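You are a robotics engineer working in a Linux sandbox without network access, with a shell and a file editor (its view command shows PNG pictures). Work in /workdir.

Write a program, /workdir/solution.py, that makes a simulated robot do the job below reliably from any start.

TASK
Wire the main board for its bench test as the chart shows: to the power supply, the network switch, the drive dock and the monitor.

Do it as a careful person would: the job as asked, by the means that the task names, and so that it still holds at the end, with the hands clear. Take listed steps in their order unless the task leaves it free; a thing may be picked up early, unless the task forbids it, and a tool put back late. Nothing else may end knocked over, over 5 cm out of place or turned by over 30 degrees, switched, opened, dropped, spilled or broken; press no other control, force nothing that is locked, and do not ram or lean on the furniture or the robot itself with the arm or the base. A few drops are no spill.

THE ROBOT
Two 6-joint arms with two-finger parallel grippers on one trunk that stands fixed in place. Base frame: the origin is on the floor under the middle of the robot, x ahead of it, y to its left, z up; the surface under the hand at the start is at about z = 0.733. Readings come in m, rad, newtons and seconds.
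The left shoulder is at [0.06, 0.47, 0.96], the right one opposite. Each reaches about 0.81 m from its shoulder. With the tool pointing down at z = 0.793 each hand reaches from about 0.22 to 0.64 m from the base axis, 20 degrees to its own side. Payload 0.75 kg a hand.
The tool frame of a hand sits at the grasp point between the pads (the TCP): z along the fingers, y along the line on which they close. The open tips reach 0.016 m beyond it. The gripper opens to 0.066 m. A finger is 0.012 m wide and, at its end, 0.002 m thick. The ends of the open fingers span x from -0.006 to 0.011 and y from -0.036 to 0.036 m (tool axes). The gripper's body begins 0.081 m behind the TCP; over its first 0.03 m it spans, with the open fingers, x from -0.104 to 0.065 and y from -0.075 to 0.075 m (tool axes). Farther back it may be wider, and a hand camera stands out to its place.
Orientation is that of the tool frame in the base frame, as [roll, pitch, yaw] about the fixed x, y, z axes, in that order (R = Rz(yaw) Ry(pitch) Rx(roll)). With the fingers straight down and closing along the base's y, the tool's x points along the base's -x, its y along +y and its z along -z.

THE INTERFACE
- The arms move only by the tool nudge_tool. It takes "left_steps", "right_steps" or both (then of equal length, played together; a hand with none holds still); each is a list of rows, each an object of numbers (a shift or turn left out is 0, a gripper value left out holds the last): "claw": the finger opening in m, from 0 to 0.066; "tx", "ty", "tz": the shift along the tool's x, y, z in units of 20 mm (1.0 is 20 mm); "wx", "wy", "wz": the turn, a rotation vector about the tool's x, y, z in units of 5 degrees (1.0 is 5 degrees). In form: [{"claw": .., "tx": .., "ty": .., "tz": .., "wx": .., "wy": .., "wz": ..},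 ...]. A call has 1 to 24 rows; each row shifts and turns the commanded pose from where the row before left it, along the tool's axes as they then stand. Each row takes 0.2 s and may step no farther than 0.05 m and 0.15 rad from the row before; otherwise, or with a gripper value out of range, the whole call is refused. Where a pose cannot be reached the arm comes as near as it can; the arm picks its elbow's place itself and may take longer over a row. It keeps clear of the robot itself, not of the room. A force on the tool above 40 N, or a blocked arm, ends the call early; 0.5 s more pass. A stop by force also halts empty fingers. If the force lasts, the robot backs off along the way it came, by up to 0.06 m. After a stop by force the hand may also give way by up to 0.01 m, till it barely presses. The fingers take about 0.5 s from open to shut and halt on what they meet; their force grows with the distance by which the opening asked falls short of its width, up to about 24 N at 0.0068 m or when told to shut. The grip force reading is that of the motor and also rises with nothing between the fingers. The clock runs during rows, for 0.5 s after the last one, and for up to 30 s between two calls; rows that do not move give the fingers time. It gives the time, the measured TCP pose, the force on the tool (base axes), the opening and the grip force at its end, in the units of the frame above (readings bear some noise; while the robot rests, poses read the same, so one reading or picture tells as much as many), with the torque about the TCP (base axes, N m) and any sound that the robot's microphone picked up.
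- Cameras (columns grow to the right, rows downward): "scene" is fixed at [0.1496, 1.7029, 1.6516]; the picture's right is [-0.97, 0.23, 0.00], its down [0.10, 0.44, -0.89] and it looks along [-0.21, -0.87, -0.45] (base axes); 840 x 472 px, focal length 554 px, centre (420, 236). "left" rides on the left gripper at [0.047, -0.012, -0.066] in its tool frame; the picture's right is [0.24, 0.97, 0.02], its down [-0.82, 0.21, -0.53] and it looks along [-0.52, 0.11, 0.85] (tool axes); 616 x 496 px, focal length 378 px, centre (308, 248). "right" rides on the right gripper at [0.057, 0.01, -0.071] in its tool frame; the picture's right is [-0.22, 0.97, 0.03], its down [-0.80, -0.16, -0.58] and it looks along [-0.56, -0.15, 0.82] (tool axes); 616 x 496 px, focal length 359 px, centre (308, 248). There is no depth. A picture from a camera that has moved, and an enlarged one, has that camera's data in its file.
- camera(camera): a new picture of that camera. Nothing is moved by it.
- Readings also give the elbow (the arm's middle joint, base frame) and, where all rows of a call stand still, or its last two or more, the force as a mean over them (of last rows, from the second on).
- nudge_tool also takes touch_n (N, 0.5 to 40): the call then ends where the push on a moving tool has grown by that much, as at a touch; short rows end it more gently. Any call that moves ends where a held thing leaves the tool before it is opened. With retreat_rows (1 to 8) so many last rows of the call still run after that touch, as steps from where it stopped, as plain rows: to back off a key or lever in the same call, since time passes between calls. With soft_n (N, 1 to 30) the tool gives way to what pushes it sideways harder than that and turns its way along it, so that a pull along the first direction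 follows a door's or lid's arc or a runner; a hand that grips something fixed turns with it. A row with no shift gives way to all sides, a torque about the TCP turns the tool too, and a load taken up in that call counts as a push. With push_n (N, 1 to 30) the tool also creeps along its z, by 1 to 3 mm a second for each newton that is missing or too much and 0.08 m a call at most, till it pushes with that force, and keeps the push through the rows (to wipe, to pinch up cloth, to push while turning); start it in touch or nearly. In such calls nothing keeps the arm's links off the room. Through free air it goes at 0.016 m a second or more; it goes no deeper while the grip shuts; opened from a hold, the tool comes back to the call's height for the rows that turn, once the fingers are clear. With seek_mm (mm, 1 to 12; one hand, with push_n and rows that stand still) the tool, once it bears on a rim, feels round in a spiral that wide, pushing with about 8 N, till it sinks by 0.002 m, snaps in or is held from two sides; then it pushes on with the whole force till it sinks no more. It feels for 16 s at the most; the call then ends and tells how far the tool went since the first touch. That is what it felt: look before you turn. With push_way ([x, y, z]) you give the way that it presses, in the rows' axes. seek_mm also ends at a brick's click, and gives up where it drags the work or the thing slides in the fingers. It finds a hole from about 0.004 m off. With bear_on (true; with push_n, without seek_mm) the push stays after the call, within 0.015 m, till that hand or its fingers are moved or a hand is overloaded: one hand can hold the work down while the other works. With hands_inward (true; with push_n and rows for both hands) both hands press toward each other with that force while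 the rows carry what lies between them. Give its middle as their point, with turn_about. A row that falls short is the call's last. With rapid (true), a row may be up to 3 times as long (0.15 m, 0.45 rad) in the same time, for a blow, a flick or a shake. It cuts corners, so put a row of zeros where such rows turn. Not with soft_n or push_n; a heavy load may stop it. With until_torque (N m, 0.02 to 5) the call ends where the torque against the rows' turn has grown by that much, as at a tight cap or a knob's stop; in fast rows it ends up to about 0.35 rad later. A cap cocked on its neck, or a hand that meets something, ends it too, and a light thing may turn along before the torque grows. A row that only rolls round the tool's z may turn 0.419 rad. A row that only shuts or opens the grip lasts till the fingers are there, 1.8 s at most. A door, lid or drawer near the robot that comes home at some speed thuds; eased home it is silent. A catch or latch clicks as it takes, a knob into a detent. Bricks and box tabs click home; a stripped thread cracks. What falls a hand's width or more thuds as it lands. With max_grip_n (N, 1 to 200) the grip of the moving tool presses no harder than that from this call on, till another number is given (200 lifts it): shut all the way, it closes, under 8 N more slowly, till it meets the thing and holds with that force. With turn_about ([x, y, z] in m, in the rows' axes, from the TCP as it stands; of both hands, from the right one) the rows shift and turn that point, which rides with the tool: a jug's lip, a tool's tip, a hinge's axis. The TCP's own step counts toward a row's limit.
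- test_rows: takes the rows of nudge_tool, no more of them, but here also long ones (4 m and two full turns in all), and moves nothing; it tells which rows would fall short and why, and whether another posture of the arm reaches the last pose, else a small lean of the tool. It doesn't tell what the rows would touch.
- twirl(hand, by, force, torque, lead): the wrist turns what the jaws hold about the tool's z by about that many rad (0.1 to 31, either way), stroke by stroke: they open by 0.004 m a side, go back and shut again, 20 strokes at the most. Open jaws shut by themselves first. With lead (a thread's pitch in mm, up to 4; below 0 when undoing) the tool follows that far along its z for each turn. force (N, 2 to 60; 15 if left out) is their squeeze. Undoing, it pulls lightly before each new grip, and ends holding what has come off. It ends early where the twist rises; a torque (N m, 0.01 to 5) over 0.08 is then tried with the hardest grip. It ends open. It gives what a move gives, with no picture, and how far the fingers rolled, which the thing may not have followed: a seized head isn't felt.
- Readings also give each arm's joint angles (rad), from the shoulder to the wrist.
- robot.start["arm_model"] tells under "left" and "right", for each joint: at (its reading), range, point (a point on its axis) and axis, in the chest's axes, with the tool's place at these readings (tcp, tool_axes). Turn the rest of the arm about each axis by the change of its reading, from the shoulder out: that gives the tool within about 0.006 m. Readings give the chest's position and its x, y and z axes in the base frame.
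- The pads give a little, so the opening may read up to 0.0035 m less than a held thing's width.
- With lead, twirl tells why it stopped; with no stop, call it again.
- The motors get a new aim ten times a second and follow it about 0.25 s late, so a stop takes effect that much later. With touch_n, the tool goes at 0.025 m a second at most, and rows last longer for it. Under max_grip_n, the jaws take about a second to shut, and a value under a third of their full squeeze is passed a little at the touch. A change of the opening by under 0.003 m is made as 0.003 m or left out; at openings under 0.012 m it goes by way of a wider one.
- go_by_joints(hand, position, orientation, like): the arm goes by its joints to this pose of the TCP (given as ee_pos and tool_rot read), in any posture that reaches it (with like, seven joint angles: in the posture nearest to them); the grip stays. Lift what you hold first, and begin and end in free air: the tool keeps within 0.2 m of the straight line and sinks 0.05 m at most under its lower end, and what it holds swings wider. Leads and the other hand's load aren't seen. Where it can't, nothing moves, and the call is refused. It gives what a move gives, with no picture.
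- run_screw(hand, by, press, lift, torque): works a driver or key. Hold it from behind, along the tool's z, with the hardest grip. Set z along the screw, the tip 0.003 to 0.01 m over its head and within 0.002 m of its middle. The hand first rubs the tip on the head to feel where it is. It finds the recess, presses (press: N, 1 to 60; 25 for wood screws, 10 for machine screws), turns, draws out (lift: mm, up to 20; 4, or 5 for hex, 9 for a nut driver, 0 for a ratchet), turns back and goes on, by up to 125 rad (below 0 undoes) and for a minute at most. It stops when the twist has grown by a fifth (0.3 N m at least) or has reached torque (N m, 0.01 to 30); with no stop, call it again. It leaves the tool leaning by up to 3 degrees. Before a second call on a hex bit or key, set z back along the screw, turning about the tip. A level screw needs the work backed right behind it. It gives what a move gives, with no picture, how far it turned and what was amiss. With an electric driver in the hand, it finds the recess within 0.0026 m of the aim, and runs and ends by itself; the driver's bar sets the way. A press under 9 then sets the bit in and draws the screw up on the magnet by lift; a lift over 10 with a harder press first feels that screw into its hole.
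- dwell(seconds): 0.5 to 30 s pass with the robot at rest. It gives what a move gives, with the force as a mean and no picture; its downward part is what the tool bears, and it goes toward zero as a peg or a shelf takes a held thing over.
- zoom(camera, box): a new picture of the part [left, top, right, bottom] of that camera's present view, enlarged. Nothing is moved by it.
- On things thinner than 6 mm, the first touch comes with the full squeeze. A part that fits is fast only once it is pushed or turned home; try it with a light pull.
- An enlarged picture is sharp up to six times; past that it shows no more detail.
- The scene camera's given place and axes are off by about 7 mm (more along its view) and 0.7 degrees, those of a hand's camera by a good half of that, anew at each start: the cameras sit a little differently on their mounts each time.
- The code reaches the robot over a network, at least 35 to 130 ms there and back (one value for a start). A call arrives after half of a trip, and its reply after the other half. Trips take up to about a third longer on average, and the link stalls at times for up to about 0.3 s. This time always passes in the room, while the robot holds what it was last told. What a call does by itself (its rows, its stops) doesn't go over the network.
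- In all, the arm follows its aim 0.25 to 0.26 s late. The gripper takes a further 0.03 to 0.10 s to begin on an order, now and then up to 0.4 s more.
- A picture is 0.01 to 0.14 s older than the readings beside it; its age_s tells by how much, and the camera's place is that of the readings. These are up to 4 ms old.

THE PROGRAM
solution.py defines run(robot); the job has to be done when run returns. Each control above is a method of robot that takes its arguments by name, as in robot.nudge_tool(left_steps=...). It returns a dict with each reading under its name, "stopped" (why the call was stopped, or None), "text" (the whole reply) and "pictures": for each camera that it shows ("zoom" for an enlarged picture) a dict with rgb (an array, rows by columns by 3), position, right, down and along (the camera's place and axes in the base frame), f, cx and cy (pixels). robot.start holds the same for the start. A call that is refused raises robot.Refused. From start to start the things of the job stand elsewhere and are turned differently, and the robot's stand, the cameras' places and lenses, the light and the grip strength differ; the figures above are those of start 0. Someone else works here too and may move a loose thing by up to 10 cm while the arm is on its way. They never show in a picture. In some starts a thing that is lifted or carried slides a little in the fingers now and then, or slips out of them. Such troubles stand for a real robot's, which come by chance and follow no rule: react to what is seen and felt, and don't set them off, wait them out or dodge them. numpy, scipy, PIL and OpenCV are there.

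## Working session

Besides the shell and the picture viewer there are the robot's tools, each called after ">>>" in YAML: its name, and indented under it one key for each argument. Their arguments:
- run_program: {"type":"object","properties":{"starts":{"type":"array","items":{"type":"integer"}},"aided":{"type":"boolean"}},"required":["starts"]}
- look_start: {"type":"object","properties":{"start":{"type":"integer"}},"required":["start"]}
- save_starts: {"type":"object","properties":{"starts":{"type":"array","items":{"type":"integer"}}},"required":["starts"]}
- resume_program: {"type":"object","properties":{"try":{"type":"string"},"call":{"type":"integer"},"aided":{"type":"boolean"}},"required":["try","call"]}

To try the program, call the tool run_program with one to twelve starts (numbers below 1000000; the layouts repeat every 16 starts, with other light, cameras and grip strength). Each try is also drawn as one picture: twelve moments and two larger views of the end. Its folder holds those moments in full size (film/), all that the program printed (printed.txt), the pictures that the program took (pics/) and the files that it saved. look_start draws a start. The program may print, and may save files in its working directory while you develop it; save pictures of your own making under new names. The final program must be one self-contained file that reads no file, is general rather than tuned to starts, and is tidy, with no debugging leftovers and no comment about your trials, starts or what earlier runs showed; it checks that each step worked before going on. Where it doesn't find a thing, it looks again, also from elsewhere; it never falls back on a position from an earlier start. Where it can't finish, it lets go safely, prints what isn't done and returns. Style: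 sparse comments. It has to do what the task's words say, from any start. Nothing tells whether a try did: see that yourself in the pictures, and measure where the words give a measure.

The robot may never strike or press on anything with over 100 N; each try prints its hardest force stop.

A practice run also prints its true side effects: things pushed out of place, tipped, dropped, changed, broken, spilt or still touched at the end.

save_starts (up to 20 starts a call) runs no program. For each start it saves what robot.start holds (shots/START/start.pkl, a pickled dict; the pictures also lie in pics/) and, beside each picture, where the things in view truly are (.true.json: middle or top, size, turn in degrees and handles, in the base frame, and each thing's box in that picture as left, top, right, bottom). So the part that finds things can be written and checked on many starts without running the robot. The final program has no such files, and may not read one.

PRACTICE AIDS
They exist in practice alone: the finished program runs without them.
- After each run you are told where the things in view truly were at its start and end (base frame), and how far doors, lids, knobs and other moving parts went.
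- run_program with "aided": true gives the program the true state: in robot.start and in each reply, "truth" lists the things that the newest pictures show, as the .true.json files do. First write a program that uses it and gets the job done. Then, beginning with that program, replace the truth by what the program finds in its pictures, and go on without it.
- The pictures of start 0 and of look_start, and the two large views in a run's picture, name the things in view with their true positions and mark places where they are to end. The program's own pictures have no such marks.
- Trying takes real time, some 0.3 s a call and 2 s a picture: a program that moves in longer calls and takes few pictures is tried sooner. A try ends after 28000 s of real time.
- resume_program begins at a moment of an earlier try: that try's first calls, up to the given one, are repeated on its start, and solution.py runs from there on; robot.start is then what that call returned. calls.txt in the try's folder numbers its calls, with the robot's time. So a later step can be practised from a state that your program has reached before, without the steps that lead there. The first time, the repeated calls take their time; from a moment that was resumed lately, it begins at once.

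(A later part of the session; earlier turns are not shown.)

>>> run_program:
  starts: [81,85,88,89,90,91,93,94,99,111]

```text
start 81: the program ran to its end; ended at 1037 s after 1081 calls; force stops 0; side effects: none; picture: runs/031_start81/film.png
truly, at the start (base frame, m): red lead middle [0.274, 0.239, 0.735]; red plug middle [0.382, 0.298, 0.741], turned -80.0 degrees; red plug middle [0.399, 0.21, 0.741], turned -86.0 degrees; yellow lead middle [0.334, 0.068, 0.739]; yellow plug middle [0.479, 0.12, 0.741], turned -80.0 degrees; yellow plug middle [0.42, 0.012, 0.741], turned -84.0 degrees; blue lead middle [0.282, -0.053, 0.737]; blue plug middle [0.382, -0.047, 0.74], turned -119.0 degrees; blue plug middle [0.402, -0.116, 0.74], turned -91.0 degrees; white lead middle [0.325, -0.256, 0.737]; white plug middle [0.455, -0.277, 0.741], turned -122.0 degrees; white plug middle [0.397, -0.351, 0.741], turned -102.0 degrees; drive dock middle [0.585, -0.263, 0.793], turned -96.0 degrees; test monitor middle [0.557, -0.396, 0.831], turned -97.0 degrees; main board test rig middle [0.582, -0.062, 0.761], turned -100.0 degrees; network switch middle [0.608, 0.134, 0.77], turned -107.0 degrees
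truly, at the end (base frame, m): red lead middle [0.461, 0.18, 0.758]; red plug middle [0.557, 0.307, 0.776], turned -118.0 degrees; red plug middle [0.544, 0.017, 0.777], turned -100.0 degrees; yellow lead middle [0.437, 0.065, 0.754]; yellow plug middle [0.559, 0.127, 0.777], turned -96.0 degrees; yellow plug middle [0.539, -0.036, 0.777], turned -98.0 degrees; blue lead middle [0.412, -0.153, 0.754]; blue plug middle [0.53, -0.088, 0.777], turned -97.0 degrees; blue plug middle [0.514, -0.256, 0.777], turned -97.0 degrees; white lead middle [0.41, -0.25, 0.754]; white plug middle [0.523, -0.14, 0.777], turned -98.0 degrees; white plug middle [0.5, -0.39, 0.777], turned -96.0 degrees; test monitor middle [0.575, -0.399, 0.831], turned -96.0 degrees; wireless card middle [0.566, 0.524, 0.748], turned -96.0 degrees; drive dock middle [0.59, -0.264, 0.793], turned -96.0 degrees; bench power supply middle [0.619, 0.271, 0.796], turned -121.0 degrees

start 85: the program ran to its end; ended at 765 s after 850 calls; force stops 0; side effects: none; picture: runs/031_start85/film.png
truly, at the start (base frame, m): red lead middle [0.259, 0.346, 0.739]; red plug middle [0.394, 0.38, 0.742], turned -87.0 degrees; red plug middle [0.357, 0.302, 0.742], turned -92.0 degrees; yellow lead middle [0.301, 0.212, 0.739]; yellow plug middle [0.383, 0.142, 0.743], turned -169.0 degrees; yellow plug middle [0.369, 0.11, 0.743], turned -123.0 degrees; blue lead middle [0.301, -0.183, 0.741]; blue plug middle [0.357, -0.127, 0.742], turned -45.0 degrees; blue plug middle [0.439, -0.125, 0.742], turned -48.0 degrees; white lead middle [0.261, -0.248, 0.739]; white plug middle [0.376, -0.28, 0.742], turned -120.0 degrees; white plug middle [0.351, -0.333, 0.742], turned -119.0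 degrees; network switch middle [0.554, 0.232, 0.773], turned -87.0 degrees; bench power supply middle [0.531, 0.365, 0.801], turned -77.0 degrees; drive dock middle [0.57, -0.173, 0.798], turned -84.0 degrees; main board test rig middle [0.545, 0.024, 0.764], turned -81.0 degrees
truly, at the end (base frame, m): red lead middle [0.369, 0.211, 0.759]; red plug middle [0.463, 0.35, 0.781], turned -77.0 degrees; red plug middle [0.483, 0.098, 0.781], turned -89.0 degrees; yellow lead middle [0.369, 0.129, 0.756]; yellow plug middle [0.477, 0.228, 0.781], turned -87.0 degrees; yellow plug middle [0.487, 0.042, 0.781], turned -88.0 degrees; blue lead middle [0.384, -0.074, 0.757]; blue plug middle [0.488, -0.015, 0.78], turned -85.0 degrees; blue plug middle [0.497, -0.175, 0.78], turned -87.0 degrees; white lead middle [0.394, -0.2, 0.757]; white plug middle [0.491, -0.07, 0.781], turned -88.0 degrees; white plug middle [0.504, -0.322, 0.78], turned -88.0 degrees; bench power supply middle [0.537, 0.366, 0.801], turned -77.0 degrees; wireless card middle [0.43, 0.591, 0.749], turned -87.0 degrees; clock coin cell middle [0.495, 0.6, 0.749], turned -87.0 degrees; test monitor middle [0.585, -0.317, 0.838], turned -87.0 degrees

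start 88: the program ran to its end; ended at 1178 s after 1335 calls; force stops 1, the hardest at 70 N; side effects: none; picture: runs/031_start88/film.png
truly, at the start (base frame, m): red lead middle [0.303, 0.374, 0.74]; red plug middle [0.422, 0.441, 0.744], turned -73.0 degrees; red plug middle [0.413, 0.324, 0.744], turned -103.0 degrees; yellow lead middle [0.375, 0.204, 0.74]; yellow plug middle [0.47, 0.283, 0.744], turned -65.0 degrees; yellow plug middle [0.508, 0.177, 0.744], turned -88.0 degrees; blue lead middle [0.363, 0.028, 0.74]; blue plug middle [0.507, -0.003, 0.743], turned -128.0 degrees; blue plug middle [0.422, -0.052, 0.743], turned -103.0 degrees; white lead middle [0.422, -0.245, 0.74]; white plug middle [0.421, -0.101, 0.744], turned -26.0 degrees; white plug middle [0.537, -0.185, 0.744], turned -26.0 degrees; bench power supply middle [0.539, 0.506, 0.799], turned -81.0 degrees; network switch middle [0.581, 0.325, 0.773], turned -74.0 degrees; drive dock middle [0.663, -0.056, 0.797], turned -85.0 degrees; main board test rig middle [0.608, 0.129, 0.764], turned -79.0 degrees
truly, at the end (base frame, m): red lead middle [0.414, 0.333, 0.762]; red plug middle [0.446, 0.496, 0.78], turned -106.0 degrees; red plug middle [0.531, 0.183, 0.78], turned -77.0 degrees; yellow lead middle [0.427, 0.204, 0.756]; yellow plug middle [0.529, 0.305, 0.78], turned -82.0 degrees; yellow plug middle [0.548, 0.132, 0.78], turned -77.0 degrees; blue lead middle [0.466, -0.025, 0.757]; blue plug middle [0.56, 0.079, 0.78], turned -72.0 degrees; blue plug middle [0.59, -0.067, 0.78], turned -84.0 degrees; white lead middle [0.488, -0.114, 0.758]; white plug middle [0.575, 0.029, 0.78], turned -74.0 degrees; white plug middle [0.606, -0.218,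 0.78], turned -84.0 degrees; bench power supply middle [0.515, 0.473, 0.799], turned -109.0 degrees; network switch middle [0.603, 0.315, 0.773], turned -83.0 degrees; wireless card middle [0.475, 0.689, 0.75], turned -84.0 degrees; clock coin cell middle [0.539, 0.701, 0.75], turned -84.0 degrees

start 89: the program ran to its end; ended at 798 s after 883 calls; force stops 0; side effects: none; picture: runs/031_start89/film.png
truly, at the start (base frame, m): red lead middle [0.291, 0.345, 0.731]; red plug middle [0.4, 0.363, 0.734], turned -111.0 degrees; red plug middle [0.405, 0.265, 0.734], turned -115.0 degrees; yellow lead middle [0.263, 0.12, 0.731]; yellow plug middle [0.353, 0.236, 0.735], turned -49.0 degrees; yellow plug middle [0.367, 0.136, 0.735], turned -45.0 degrees; blue lead middle [0.329, -0.073, 0.731]; blue plug middle [0.349, 0.048, 0.734], turned -19.0 degrees; blue plug middle [0.439, -0.002, 0.734], turned -40.0 degrees; white lead middle [0.317, -0.223, 0.731]; white plug middle [0.39, -0.203, 0.735], turned -126.0 degrees; white plug middle [0.443, -0.191, 0.734], turned -58.0 degrees; network switch middle [0.501, 0.31, 0.763], turned -86.0 degrees; bench power supply middle [0.465, 0.454, 0.789], turned -73.0 degrees; main board test rig middle [0.534, 0.098, 0.754], turned -78.0 degrees; drive dock middle [0.534, -0.096, 0.787], turned -84.0 degrees
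truly, at the end (base frame, m): red lead middle [0.34, 0.287, 0.75]; red plug middle [0.406, 0.437, 0.77], turned -72.0 degrees; red plug middle [0.472, 0.176, 0.77], turned -88.0 degrees; yellow lead middle [0.359, 0.206, 0.748]; yellow plug middle [0.466, 0.302, 0.77], turned -86.0 degrees; yellow plug middle [0.478, 0.123, 0.77], turned -87.0 degrees; blue lead middle [0.373, -0.017, 0.747]; blue plug middle [0.479, 0.07, 0.77], turned -86.0 degrees; blue plug middle [0.49, -0.095, 0.77], turned -86.0 degrees; white lead middle [0.389, -0.12, 0.75]; white plug middle [0.482, 0.019, 0.77], turned -86.0 degrees; white plug middle [0.499, -0.238, 0.77], turned -88.0 degrees; bench power supply middle [0.474, 0.458, 0.789], turned -73.0 degrees; network switch middle [0.54, 0.307, 0.763], turned -86.0 degrees; wireless card middle [0.406, 0.672, 0.741], turned -86.0 degrees; test monitor middle [0.574, -0.234, 0.824], turned -86.0 degrees

start 90: the program ran to its end; ended at 943 s after 1084 calls; force stops 0; side effects: none; picture: runs/031_start90/film.png
truly, at the start (base frame, m): red lead middle [0.301, 0.283, 0.749]; red plug middle [0.444, 0.283, 0.753], turned -102.0 degrees; red plug middle [0.376, 0.197, 0.753], turned -109.0 degrees; yellow lead middle [0.291, 0.015, 0.75]; yellow plug middle [0.401, 0.066, 0.754], turned -105.0 degrees; yellow plug middle [0.416, -0.059, 0.754], turned -83.0 degrees; blue lead middle [0.339, -0.17, 0.749]; blue plug middle [0.444, -0.097, 0.753], turned -69.0 degrees; blue plug middle [0.465, -0.208, 0.753], turned -90.0 degrees; white lead middle [0.346, -0.331, 0.749]; white plug middle [0.458, -0.274, 0.753], turned -88.0 degrees; white plug middle [0.46, -0.341, 0.753], turned -66.0 degrees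; drive dock middle [0.568, -0.251, 0.807], turned -94.0 degrees; network switch middle [0.592, 0.166, 0.783], turned -114.0 degrees; test monitor middle [0.575, -0.401, 0.845], turned -94.0 degrees; main board test rig middle [0.577, -0.061, 0.774], turned -100.0 degrees
truly, at the end (base frame, m): red lead middle [0.442, 0.192, 0.774]; red plug middle [0.518, 0.36, 0.79], turned -89.0 degrees; red plug middle [0.531, 0.023, 0.79], turned -96.0 degrees; yellow lead middle [0.422, 0.075, 0.766]; yellow plug middle [0.541, 0.148, 0.79], turned -94.0 degrees; yellow plug middle [0.529, -0.031, 0.79], turned -94.0 degrees; blue lead middle [0.405, -0.157, 0.766]; blue plug middle [0.523, -0.085, 0.789], turned -90.0 degrees; white lead middle [0.409, -0.26, 0.769]; white plug middle [0.503, -0.396, 0.79], turned -94.0 degrees; wireless card middle [0.532, 0.519, 0.76], turned -94.0 degrees; test monitor middle [0.579, -0.401, 0.845], turned -94.0 degrees; bench power supply middle [0.59, 0.359, 0.809], turned -92.0 degrees; green memory card middle [0.537, 0.599, 0.759], turned -94.0 degrees; clock coin cell middle [0.597, 0.52, 0.76], turned -94.0 degrees; drive dock middle [0.589, -0.251, 0.807], turned -94.0 degrees

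start 91: the program ran to its end; ended at 827 s after 928 calls; force stops 0; side effects: none; picture: runs/031_start91/film.png
truly, at the start (base frame, m): red lead middle [0.308, 0.409, 0.734]; red plug middle [0.449, 0.372, 0.738], turned -123.0 degrees; red plug middle [0.351, 0.3, 0.738], turned -126.0 degrees; yellow lead middle [0.293, 0.201, 0.734]; yellow plug middle [0.414, 0.217, 0.738], turned -112.0 degrees; yellow plug middle [0.402, 0.128, 0.738], turned -99.0 degrees; blue lead middle [0.265, 0.053, 0.734]; blue plug middle [0.374, 0.007, 0.737], turned -130.0 degrees; blue plug middle [0.341, -0.043, 0.737], turned -127.0 degrees; white lead middle [0.295, -0.249, 0.734]; white plug middle [0.399, -0.199, 0.738], turned -92.0 degrees; white plug middle [0.411, -0.239, 0.738], turned -58.0 degrees; network switch middle [0.567, 0.293, 0.768], turned -92.0 degrees; bench power supply middle [0.533, 0.432, 0.795], turned -84.0 degrees; drive dock middle [0.572, -0.146, 0.793], turned -89.0 degrees; main board test rig middle [0.583, 0.052, 0.759], turned -85.0 degrees
truly, at the end (base frame, m): red lead middle [0.409, 0.272, 0.758]; red plug middle [0.482, 0.436, 0.775], turned -88.0 degrees; red plug middle [0.513, 0.121, 0.775], turned -86.0 degrees; yellow lead middle [0.4, 0.164, 0.751]; yellow plug middle [0.499, 0.281, 0.775], turned -84.0 degrees; yellow plug middle [0.52, 0.067, 0.775], turned -85.0 degrees; blue lead middle [0.408, -0.073, 0.751]; blue plug middle [0.523, 0.011, 0.775], turned -82.0 degrees; white lead middle [0.439, -0.184, 0.757]; white plug middle [0.528, -0.043, 0.775], turned -83.0 degrees; white plug middle [0.553, -0.306, 0.775], turned -85.0 degrees; bench power supply middle [0.556, 0.439, 0.795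], turned -88.0 degrees; wireless card middle [0.436, 0.612, 0.744], turned -85.0 degrees; clock coin cell middle [0.501, 0.624, 0.744], turned -85.0 degrees; network switch middle [0.575, 0.289, 0.768], turned -85.0 degrees; green memory card middle [0.434, 0.698, 0.744], turned -103.0 degrees

start 93: the program ran to its end; ended at 749 s after 864 calls; force stops 0; side effects: none; picture: runs/031_start93/film.png
truly, at the start (base frame, m): red lead middle [0.358, 0.144, 0.747]; red plug middle [0.448, 0.234, 0.751], turned -73.0 degrees; red plug middle [0.5, 0.08, 0.751], turned -96.0 degrees; yellow lead middle [0.376, -0.009, 0.747]; yellow plug middle [0.524, 0.042, 0.751], turned -84.0 degrees; yellow plug middle [0.459, -0.102, 0.751], turned -104.0 degrees; blue lead middle [0.371, -0.271, 0.747]; blue plug middle [0.465, -0.146, 0.751], turned -49.0 degrees; blue plug middle [0.479, -0.284, 0.751], turned -52.0 degrees; white lead middle [0.347, -0.539, 0.739]; white plug middle [0.413, -0.43, 0.751], turned -55.0 degrees; white plug middle [0.456, -0.496, 0.752], turned -27.0 degrees; network switch middle [0.617, 0.102, 0.782], turned -92.0 degrees; bench power supply middle [0.622, 0.228, 0.809], turned -87.0 degrees; main board test rig middle [0.604, -0.115, 0.772], turned -95.0 degrees; drive dock middle [0.633, -0.314, 0.806], turned -90.0 degrees
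truly, at the end (base frame, m): red lead middle [0.449, 0.094, 0.768]; red plug middle [0.551, 0.223, 0.788], turned -85.0 degrees; red plug middle [0.555, -0.031, 0.789], turned -92.0 degrees; yellow lead middle [0.443, 0.011, 0.765]; yellow plug middle [0.556, 0.101, 0.789], turned -90.0 degrees; yellow plug middle [0.556, -0.086, 0.789], turned -91.0 degrees; blue lead middle [0.443, -0.226, 0.765]; blue plug middle [0.555, -0.141, 0.789], turned -90.0 degrees; blue plug middle [0.556, -0.315, 0.789], turned -90.0 degrees; white lead middle [0.454, -0.325, 0.769]; white plug middle [0.555, -0.197, 0.789], turned -89.0 degrees; white plug middle [0.557, -0.462, 0.789], turned -90.0 degrees; green memory card middle [0.524, 0.545, 0.757], turned -90.0 degrees; clock coin cell middle [0.589, 0.47, 0.757], turned -90.0 degrees; test monitor middle [0.636, -0.462, 0.846], turned -90.0 degrees; square processor middle [0.59, 0.545, 0.758], turned -90.0 degrees

start 94: the program ran to its end; ended at 901 s after 945 calls; force stops 0; side effects: none; picture: runs/031_start94/film.png
truly, at the start (base frame, m): red lead middle [0.345, 0.315, 0.747]; red plug middle [0.457, 0.347, 0.75], turned -109.0 degrees; red plug middle [0.459, 0.225, 0.75], turned -102.0 degrees; yellow lead middle [0.356, -0.008, 0.747]; yellow plug middle [0.397, 0.128, 0.751], turned -35.0 degrees; yellow plug middle [0.492, 0.008, 0.751], turned -40.0 degrees; blue lead middle [0.316, -0.115, 0.749]; blue plug middle [0.387, -0.093, 0.751], turned -119.0 degrees; blue plug middle [0.467, -0.146, 0.75], turned -102.0 degrees; white lead middle [0.269, -0.227, 0.747]; white plug middle [0.394, -0.27, 0.75], turned -126.0 degrees; white plug middle [0.309, -0.352, 0.75], turned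 -146.0 degrees; drive dock middle [0.567, -0.24, 0.804], turned -103.0 degrees; test monitor middle [0.548, -0.383, 0.842], turned -81.0 degrees; main board test rig middle [0.59, -0.048, 0.771], turned -94.0 degrees; network switch middle [0.557, 0.156, 0.78], turned -103.0 degrees
truly, at the end (base frame, m): red lead middle [0.424, 0.176, 0.768]; red plug middle [0.53, 0.302, 0.787], turned -90.0 degrees; red plug middle [0.521, 0.037, 0.787], turned -94.0 degrees; yellow lead middle [0.403, 0.084, 0.765]; yellow plug middle [0.51, 0.16, 0.787], turned -98.0 degrees; yellow plug middle [0.521, -0.017, 0.787], turned -93.0 degrees; blue lead middle [0.402, -0.162, 0.765]; blue plug middle [0.518, -0.071, 0.787], turned -91.0 degrees; blue plug middle [0.511, -0.249, 0.786], turned -94.0 degrees; white lead middle [0.406, -0.242, 0.769]; white plug middle [0.516, -0.124, 0.788], turned -91.0 degrees; white plug middle [0.508, -0.366, 0.787], turned -92.0 degrees; wireless card middle [0.499, 0.528, 0.757], turned -96.0 degrees; test monitor middle [0.585, -0.368, 0.842], turned -92.0 degrees; green memory card middle [0.508, 0.611, 0.757], turned -92.0 degrees; clock coin cell middle [0.571, 0.534, 0.757], turned -92.0 degrees

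start 99: the program ran to its end; ended at 990 s after 1014 calls; force stops 5, the hardest at 40 N; side effects: none; picture: runs/031_start99/film.png
truly, at the start (base frame, m): red lead middle [0.316, 0.214, 0.745]; red plug middle [0.352, 0.298, 0.748], turned -55.0 degrees; red plug middle [0.419, 0.307, 0.748], turned -46.0 degrees; yellow lead middle [0.293, 0.061, 0.745]; yellow plug middle [0.406, 0.116, 0.749], turned -85.0 degrees; yellow plug middle [0.418, 0.007, 0.749], turned -96.0 degrees; blue lead middle [0.319, -0.148, 0.746]; blue plug middle [0.406, -0.09, 0.748], turned -77.0 degrees; blue plug middle [0.439, -0.127, 0.75], turned -88.0 degrees; white lead middle [0.346, -0.119, 0.746]; white plug middle [0.478, -0.125, 0.748], turned -144.0 degrees; white plug middle [0.409, -0.236, 0.748], turned -115.0 degrees; network switch middle [0.554, 0.242, 0.778], turned -86.0 degrees; bench power supply middle [0.474, 0.413, 0.804], turned -91.0 degrees; main board test rig middle [0.555, 0.038, 0.769], turned -81.0 degrees; drive dock middle [0.559, -0.153, 0.801], turned -87.0 degrees
truly, at the end (base frame, m): red lead middle [0.375, 0.249, 0.765]; red plug middle [0.428, 0.413, 0.785], turned -87.0 degrees; red plug middle [0.499, 0.109, 0.785], turned -87.0 degrees; yellow lead middle [0.385, 0.141, 0.761]; yellow plug middle [0.49, 0.237, 0.785], turned -85.0 degrees; yellow plug middle [0.505, 0.055, 0.785], turned -87.0 degrees; blue lead middle [0.423, -0.104, 0.787]; blue plug middle [0.507, 0.001, 0.785], turned -83.0 degrees; blue plug middle [0.517, -0.162, 0.786], turned -85.0 degrees; white lead middle [0.42, -0.182, 0.768]; white plug middle [0.532, -0.31, 0.785], turned 95.0 degrees; white plug middle [0.511, -0.051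, 0.785], turned 95.0 degrees; bench power supply middle [0.5, 0.413, 0.804], turned -90.0 degrees; wireless card middle [0.426, 0.606, 0.755], turned -85.0 degrees; clock coin cell middle [0.491, 0.616, 0.755], turned -85.0 degrees; green memory card middle [0.428, 0.676, 0.754], turned -76.0 degrees

start 111: the program ran to its end; ended at 1123 s after 1230 calls; force stops 0; side effects: none; picture: runs/031_start111/film.png
truly, at the start (base frame, m): red lead middle [0.331, 0.204, 0.74]; red plug middle [0.401, 0.31, 0.743], turned -54.0 degrees; red plug middle [0.453, 0.237, 0.743], turned -54.0 degrees; yellow lead middle [0.353, 0.175, 0.742]; yellow plug middle [0.449, 0.112, 0.744], turned -153.0 degrees; yellow plug middle [0.422, 0.079, 0.744], turned -118.0 degrees; blue lead middle [0.382, -0.033, 0.74]; blue plug middle [0.497, -0.01, 0.743], turned -145.0 degrees; blue plug middle [0.461, -0.168, 0.743], turned -133.0 degrees; white lead middle [0.31, -0.323, 0.739]; white plug middle [0.372, -0.195, 0.743], turned -64.0 degrees; white plug middle [0.45, -0.334, 0.743], turned -63.0 degrees; drive dock middle [0.617, -0.169, 0.797], turned -91.0 degrees; network switch middle [0.567, 0.268, 0.773], turned -82.0 degrees; main board test rig middle [0.585, 0.044, 0.764], turned -68.0 degrees; test monitor middle [0.655, -0.315, 0.836], turned -84.0 degrees
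truly, at the end (base frame, m): red lead middle [0.416, 0.262, 0.756]; red plug middle [0.483, 0.426, 0.78], turned -80.0 degrees; red plug middle [0.521, 0.114, 0.78], turned -83.0 degrees; yellow lead middle [0.414, 0.15, 0.757]; yellow plug middle [0.517, 0.266, 0.78], turned -83.0 degrees; yellow plug middle [0.532, 0.061, 0.78], turned -83.0 degrees; blue lead middle [0.444, -0.116, 0.755]; blue plug middle [0.539, 0.006, 0.78], turned -80.0 degrees; blue plug middle [0.564, -0.181, 0.78], turned -85.0 degrees; white lead middle [0.466, -0.201, 0.76]; white plug middle [0.548, -0.047, 0.78], turned -81.0 degrees; white plug middle [0.58, -0.323, 0.78], turned -84.0 degrees; bench power supply middle [0.556, 0.436, 0.8], turned -83.0 degrees; wireless card middle [0.457, 0.579, 0.75], turned -91.0 degrees; clock coin cell middle [0.514, 0.595, 0.75], turned -84.0 degrees; green memory card middle [0.441, 0.662, 0.749], turned -84.0 degrees
```

```bash
cd /workdir && cat > dev/sum.sh <<'E'
#!/bin/bash
cd /workdir
python3 dev/s.py $(ls -d runs/$1_* | xargs -n1 basename) | sed -E 's/ hold:[0-9]+//; s/ spin:-?[0-9]+//; s/stopped in row//g; s/ hand\): the force on[a-z ]*/ F)/g' | grep -E '##|@|found|!|PLUGGED|Error' | cut -c1-170
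for r in runs/$1_*; do echo $(basename $r) $(cat $r/printed.txt) worst $(grep inspect $r/notes.txt | tail -8 | tr -d '[' | awk '{print $6,$3,$4,$5}' | sort -g | head -1) cov $(grep covered $r/notes.txt | awk '$3>0.03{print $1":"$3}') draw $(grep "draw out" $r/notes.txt | cut -d' ' -f1); done
E
chmod +x dev/sum.sh; dev/sum.sh 031
```

```text
## 031_start111
310 board-red lk:3 L15/0.2 line:6 f:36x22N d5.2 dev[36 9 -16] !: hold lost snap pull:17x5N d4.6 dev[10 4 -7]
1230 PLUGGED 8 dict_values([1, 1, 1, 1, 1, 1, 1, 1])
## 031_start81
330 board-red lk:2 L30/1.1 f:9x7N d0.1 dev[15 -4 -4] !: hold lost snap
1081 PLUGGED 8 dict_values([1, 1, 1, 2, 1, 1, 1, 1])
## 031_start85
850 PLUGGED 8 dict_values([1, 1, 1, 1, 1, 1, 1, 1])
## 031_start88
72 supply-red L15/2.1 f:15x7N d-3.1 dev[12 2 -0] !:  1 (left F)@138 the plug did not go home
141 supply-red found:supply [32.1 -71.2 lk:3 L15/2.5 f:26x21N d2.5 dev[58 -107 -2] pull:36x3N d1.9 dev[-22 -2 -28]
1083 board-white lk:3 R45/9.7 line:14 f:34x8N d-0.6 dev[19 -11 5] !: hold lost snap
1335 PLUGGED 8 dict_values([2, 1, 1, 1, 1, 1, 1, 1])
## 031_start89
427 dock-blue R20/0.0 line:6 f:27x16N d0.2 dev[32 5 -2] !: hold lost snap
883 PLUGGED 8 dict_values([1, 1, 1, 1, 1, 1, 1, 1])
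## 031_start90
837 monitor-white lk:2 R20/1.3 !:  1 (right hand): the held thin @854 the arm was stopped on its way
1084 PLUGGED 8 dict_values([1, 1, 1, 1, 1, 1, 2, 1])
## 031_start91
928 PLUGGED 8 dict_values([1, 1, 1, 1, 1, 1, 1, 1])
## 031_start93
864 PLUGGED 8 dict_values([1, 1, 1, 1, 1, 1, 1, 1])
## 031_start94
945 PLUGGED 8 dict_values([1, 1, 1, 1, 1, 1, 1, 1])
## 031_start99
36 clear-board-white R20/10.7> !:  5 (right F)6 (right F)7 (right F)7 (right F)7 (right F)@50 the fingers did not get down beside the plug
820 board-white lk:8 R10/10.4 @844 the plug is no longer where it was seen
1014 PLUGGED 8 dict_values([1, 1, 1, 1, 1, 1, 1, 2])
031_start111 worst -1. dock blue 0.99 cov 517:0.08 545:0.10 1029:0.13 draw 520 548 1032
031_start81 worst -0.4 supply red 0.98 cov draw
031_start85 worst -0.3 board blue 0.76 cov draw
031_start88 worst -1.4 board red 0.95 cov 1094:0.16 draw 1098
031_start89 worst -0.1 board white 0.96 cov draw
031_start90 worst -0.6 board white 1.00 cov draw
031_start91 worst -0.5 board white 1.00 cov draw
031_start93 worst -0.9 board yellow 0.97 cov draw
031_start94 worst -0.9 dock blue 0.99 cov draw
031_start99 worst -0.2 board blue 0.99 cov 861:0.16 873:0.16 draw
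```

```bash
cd /workdir && ls && wc -l src/*.py && dev/sum.sh 031 2>&1 | head -80
```

```text
__pycache__
dev
pics
runs
shots
solution.py
src
start0
tab.py
v
   112 src/00_head.py
   162 src/10_panel.py
   297 src/20_plug.py
   266 src/30_kin.py
   198 src/40_bench.py
   986 src/50_job.py
    58 src/90_lettering.py
  2079 total
## 031_start111
310 board-red lk:3 L15/0.2 line:6 f:36x22N d5.2 dev[36 9 -16] !: hold lost snap pull:17x5N d4.6 dev[10 4 -7]
1230 PLUGGED 8 dict_values([1, 1, 1, 1, 1, 1, 1, 1])
## 031_start81
330 board-red lk:2 L30/1.1 f:9x7N d0.1 dev[15 -4 -4] !: hold lost snap
1081 PLUGGED 8 dict_values([1, 1, 1, 2, 1, 1, 1, 1])
## 031_start85
850 PLUGGED 8 dict_values([1, 1, 1, 1, 1, 1, 1, 1])
## 031_start88
72 supply-red L15/2.1 f:15x7N d-3.1 dev[12 2 -0] !:  1 (left F)@138 the plug did not go home
141 supply-red found:supply [32.1 -71.2 lk:3 L15/2.5 f:26x21N d2.5 dev[58 -107 -2] pull:36x3N d1.9 dev[-22 -2 -28]
1083 board-white lk:3 R45/9.7 line:14 f:34x8N d-0.6 dev[19 -11 5] !: hold lost snap
1335 PLUGGED 8 dict_values([2, 1, 1, 1, 1, 1, 1, 1])
## 031_start89
427 dock-blue R20/0.0 line:6 f:27x16N d0.2 dev[32 5 -2] !: hold lost snap
883 PLUGGED 8 dict_values([1, 1, 1, 1, 1, 1, 1, 1])
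## 031_start90
837 monitor-white lk:2 R20/1.3 !:  1 (right hand): the held thin @854 the arm was stopped on its way
1084 PLUGGED 8 dict_values([1, 1, 1, 1, 1, 1, 2, 1])
## 031_start91
928 PLUGGED 8 dict_values([1, 1, 1, 1, 1, 1, 1, 1])
## 031_start93
864 PLUGGED 8 dict_values([1, 1, 1, 1, 1, 1, 1, 1])
## 031_start94
945 PLUGGED 8 dict_values([1, 1, 1, 1, 1, 1, 1, 1])
## 031_start99
36 clear-board-white R20/10.7> !:  5 (right F)6 (right F)7 (right F)7 (right F)7 (right F)@50 the fingers did not get down beside the plug
820 board-white lk:8 R10/10.4 @844 the plug is no longer where it was seen
1014 PLUGGED 8 dict_values([1, 1, 1, 1, 1, 1, 1, 2])
031_start111 worst -1. dock blue 0.99 cov 517:0.08 545:0.10 1029:0.13 draw 520 548 1032
031_start81 worst -0.4 supply red 0.98 cov draw
031_start85 worst -0.3 board blue 0.76 cov draw
031_start88 worst -1.4 board red 0.95 cov 1094:0.16 draw 1098
031_start89 worst -0.1 board white 0.96 cov draw
031_start90 worst -0.6 board white 1.00 cov draw
031_start91 worst -0.5 board white 1.00 cov draw
031_start93 worst -0.9 board yellow 0.97 cov draw
031_start94 worst -0.9 dock blue 0.99 cov draw
031_start99 worst -0.2 board blue 0.99 cov 861:0.16 873:0.16 draw
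```

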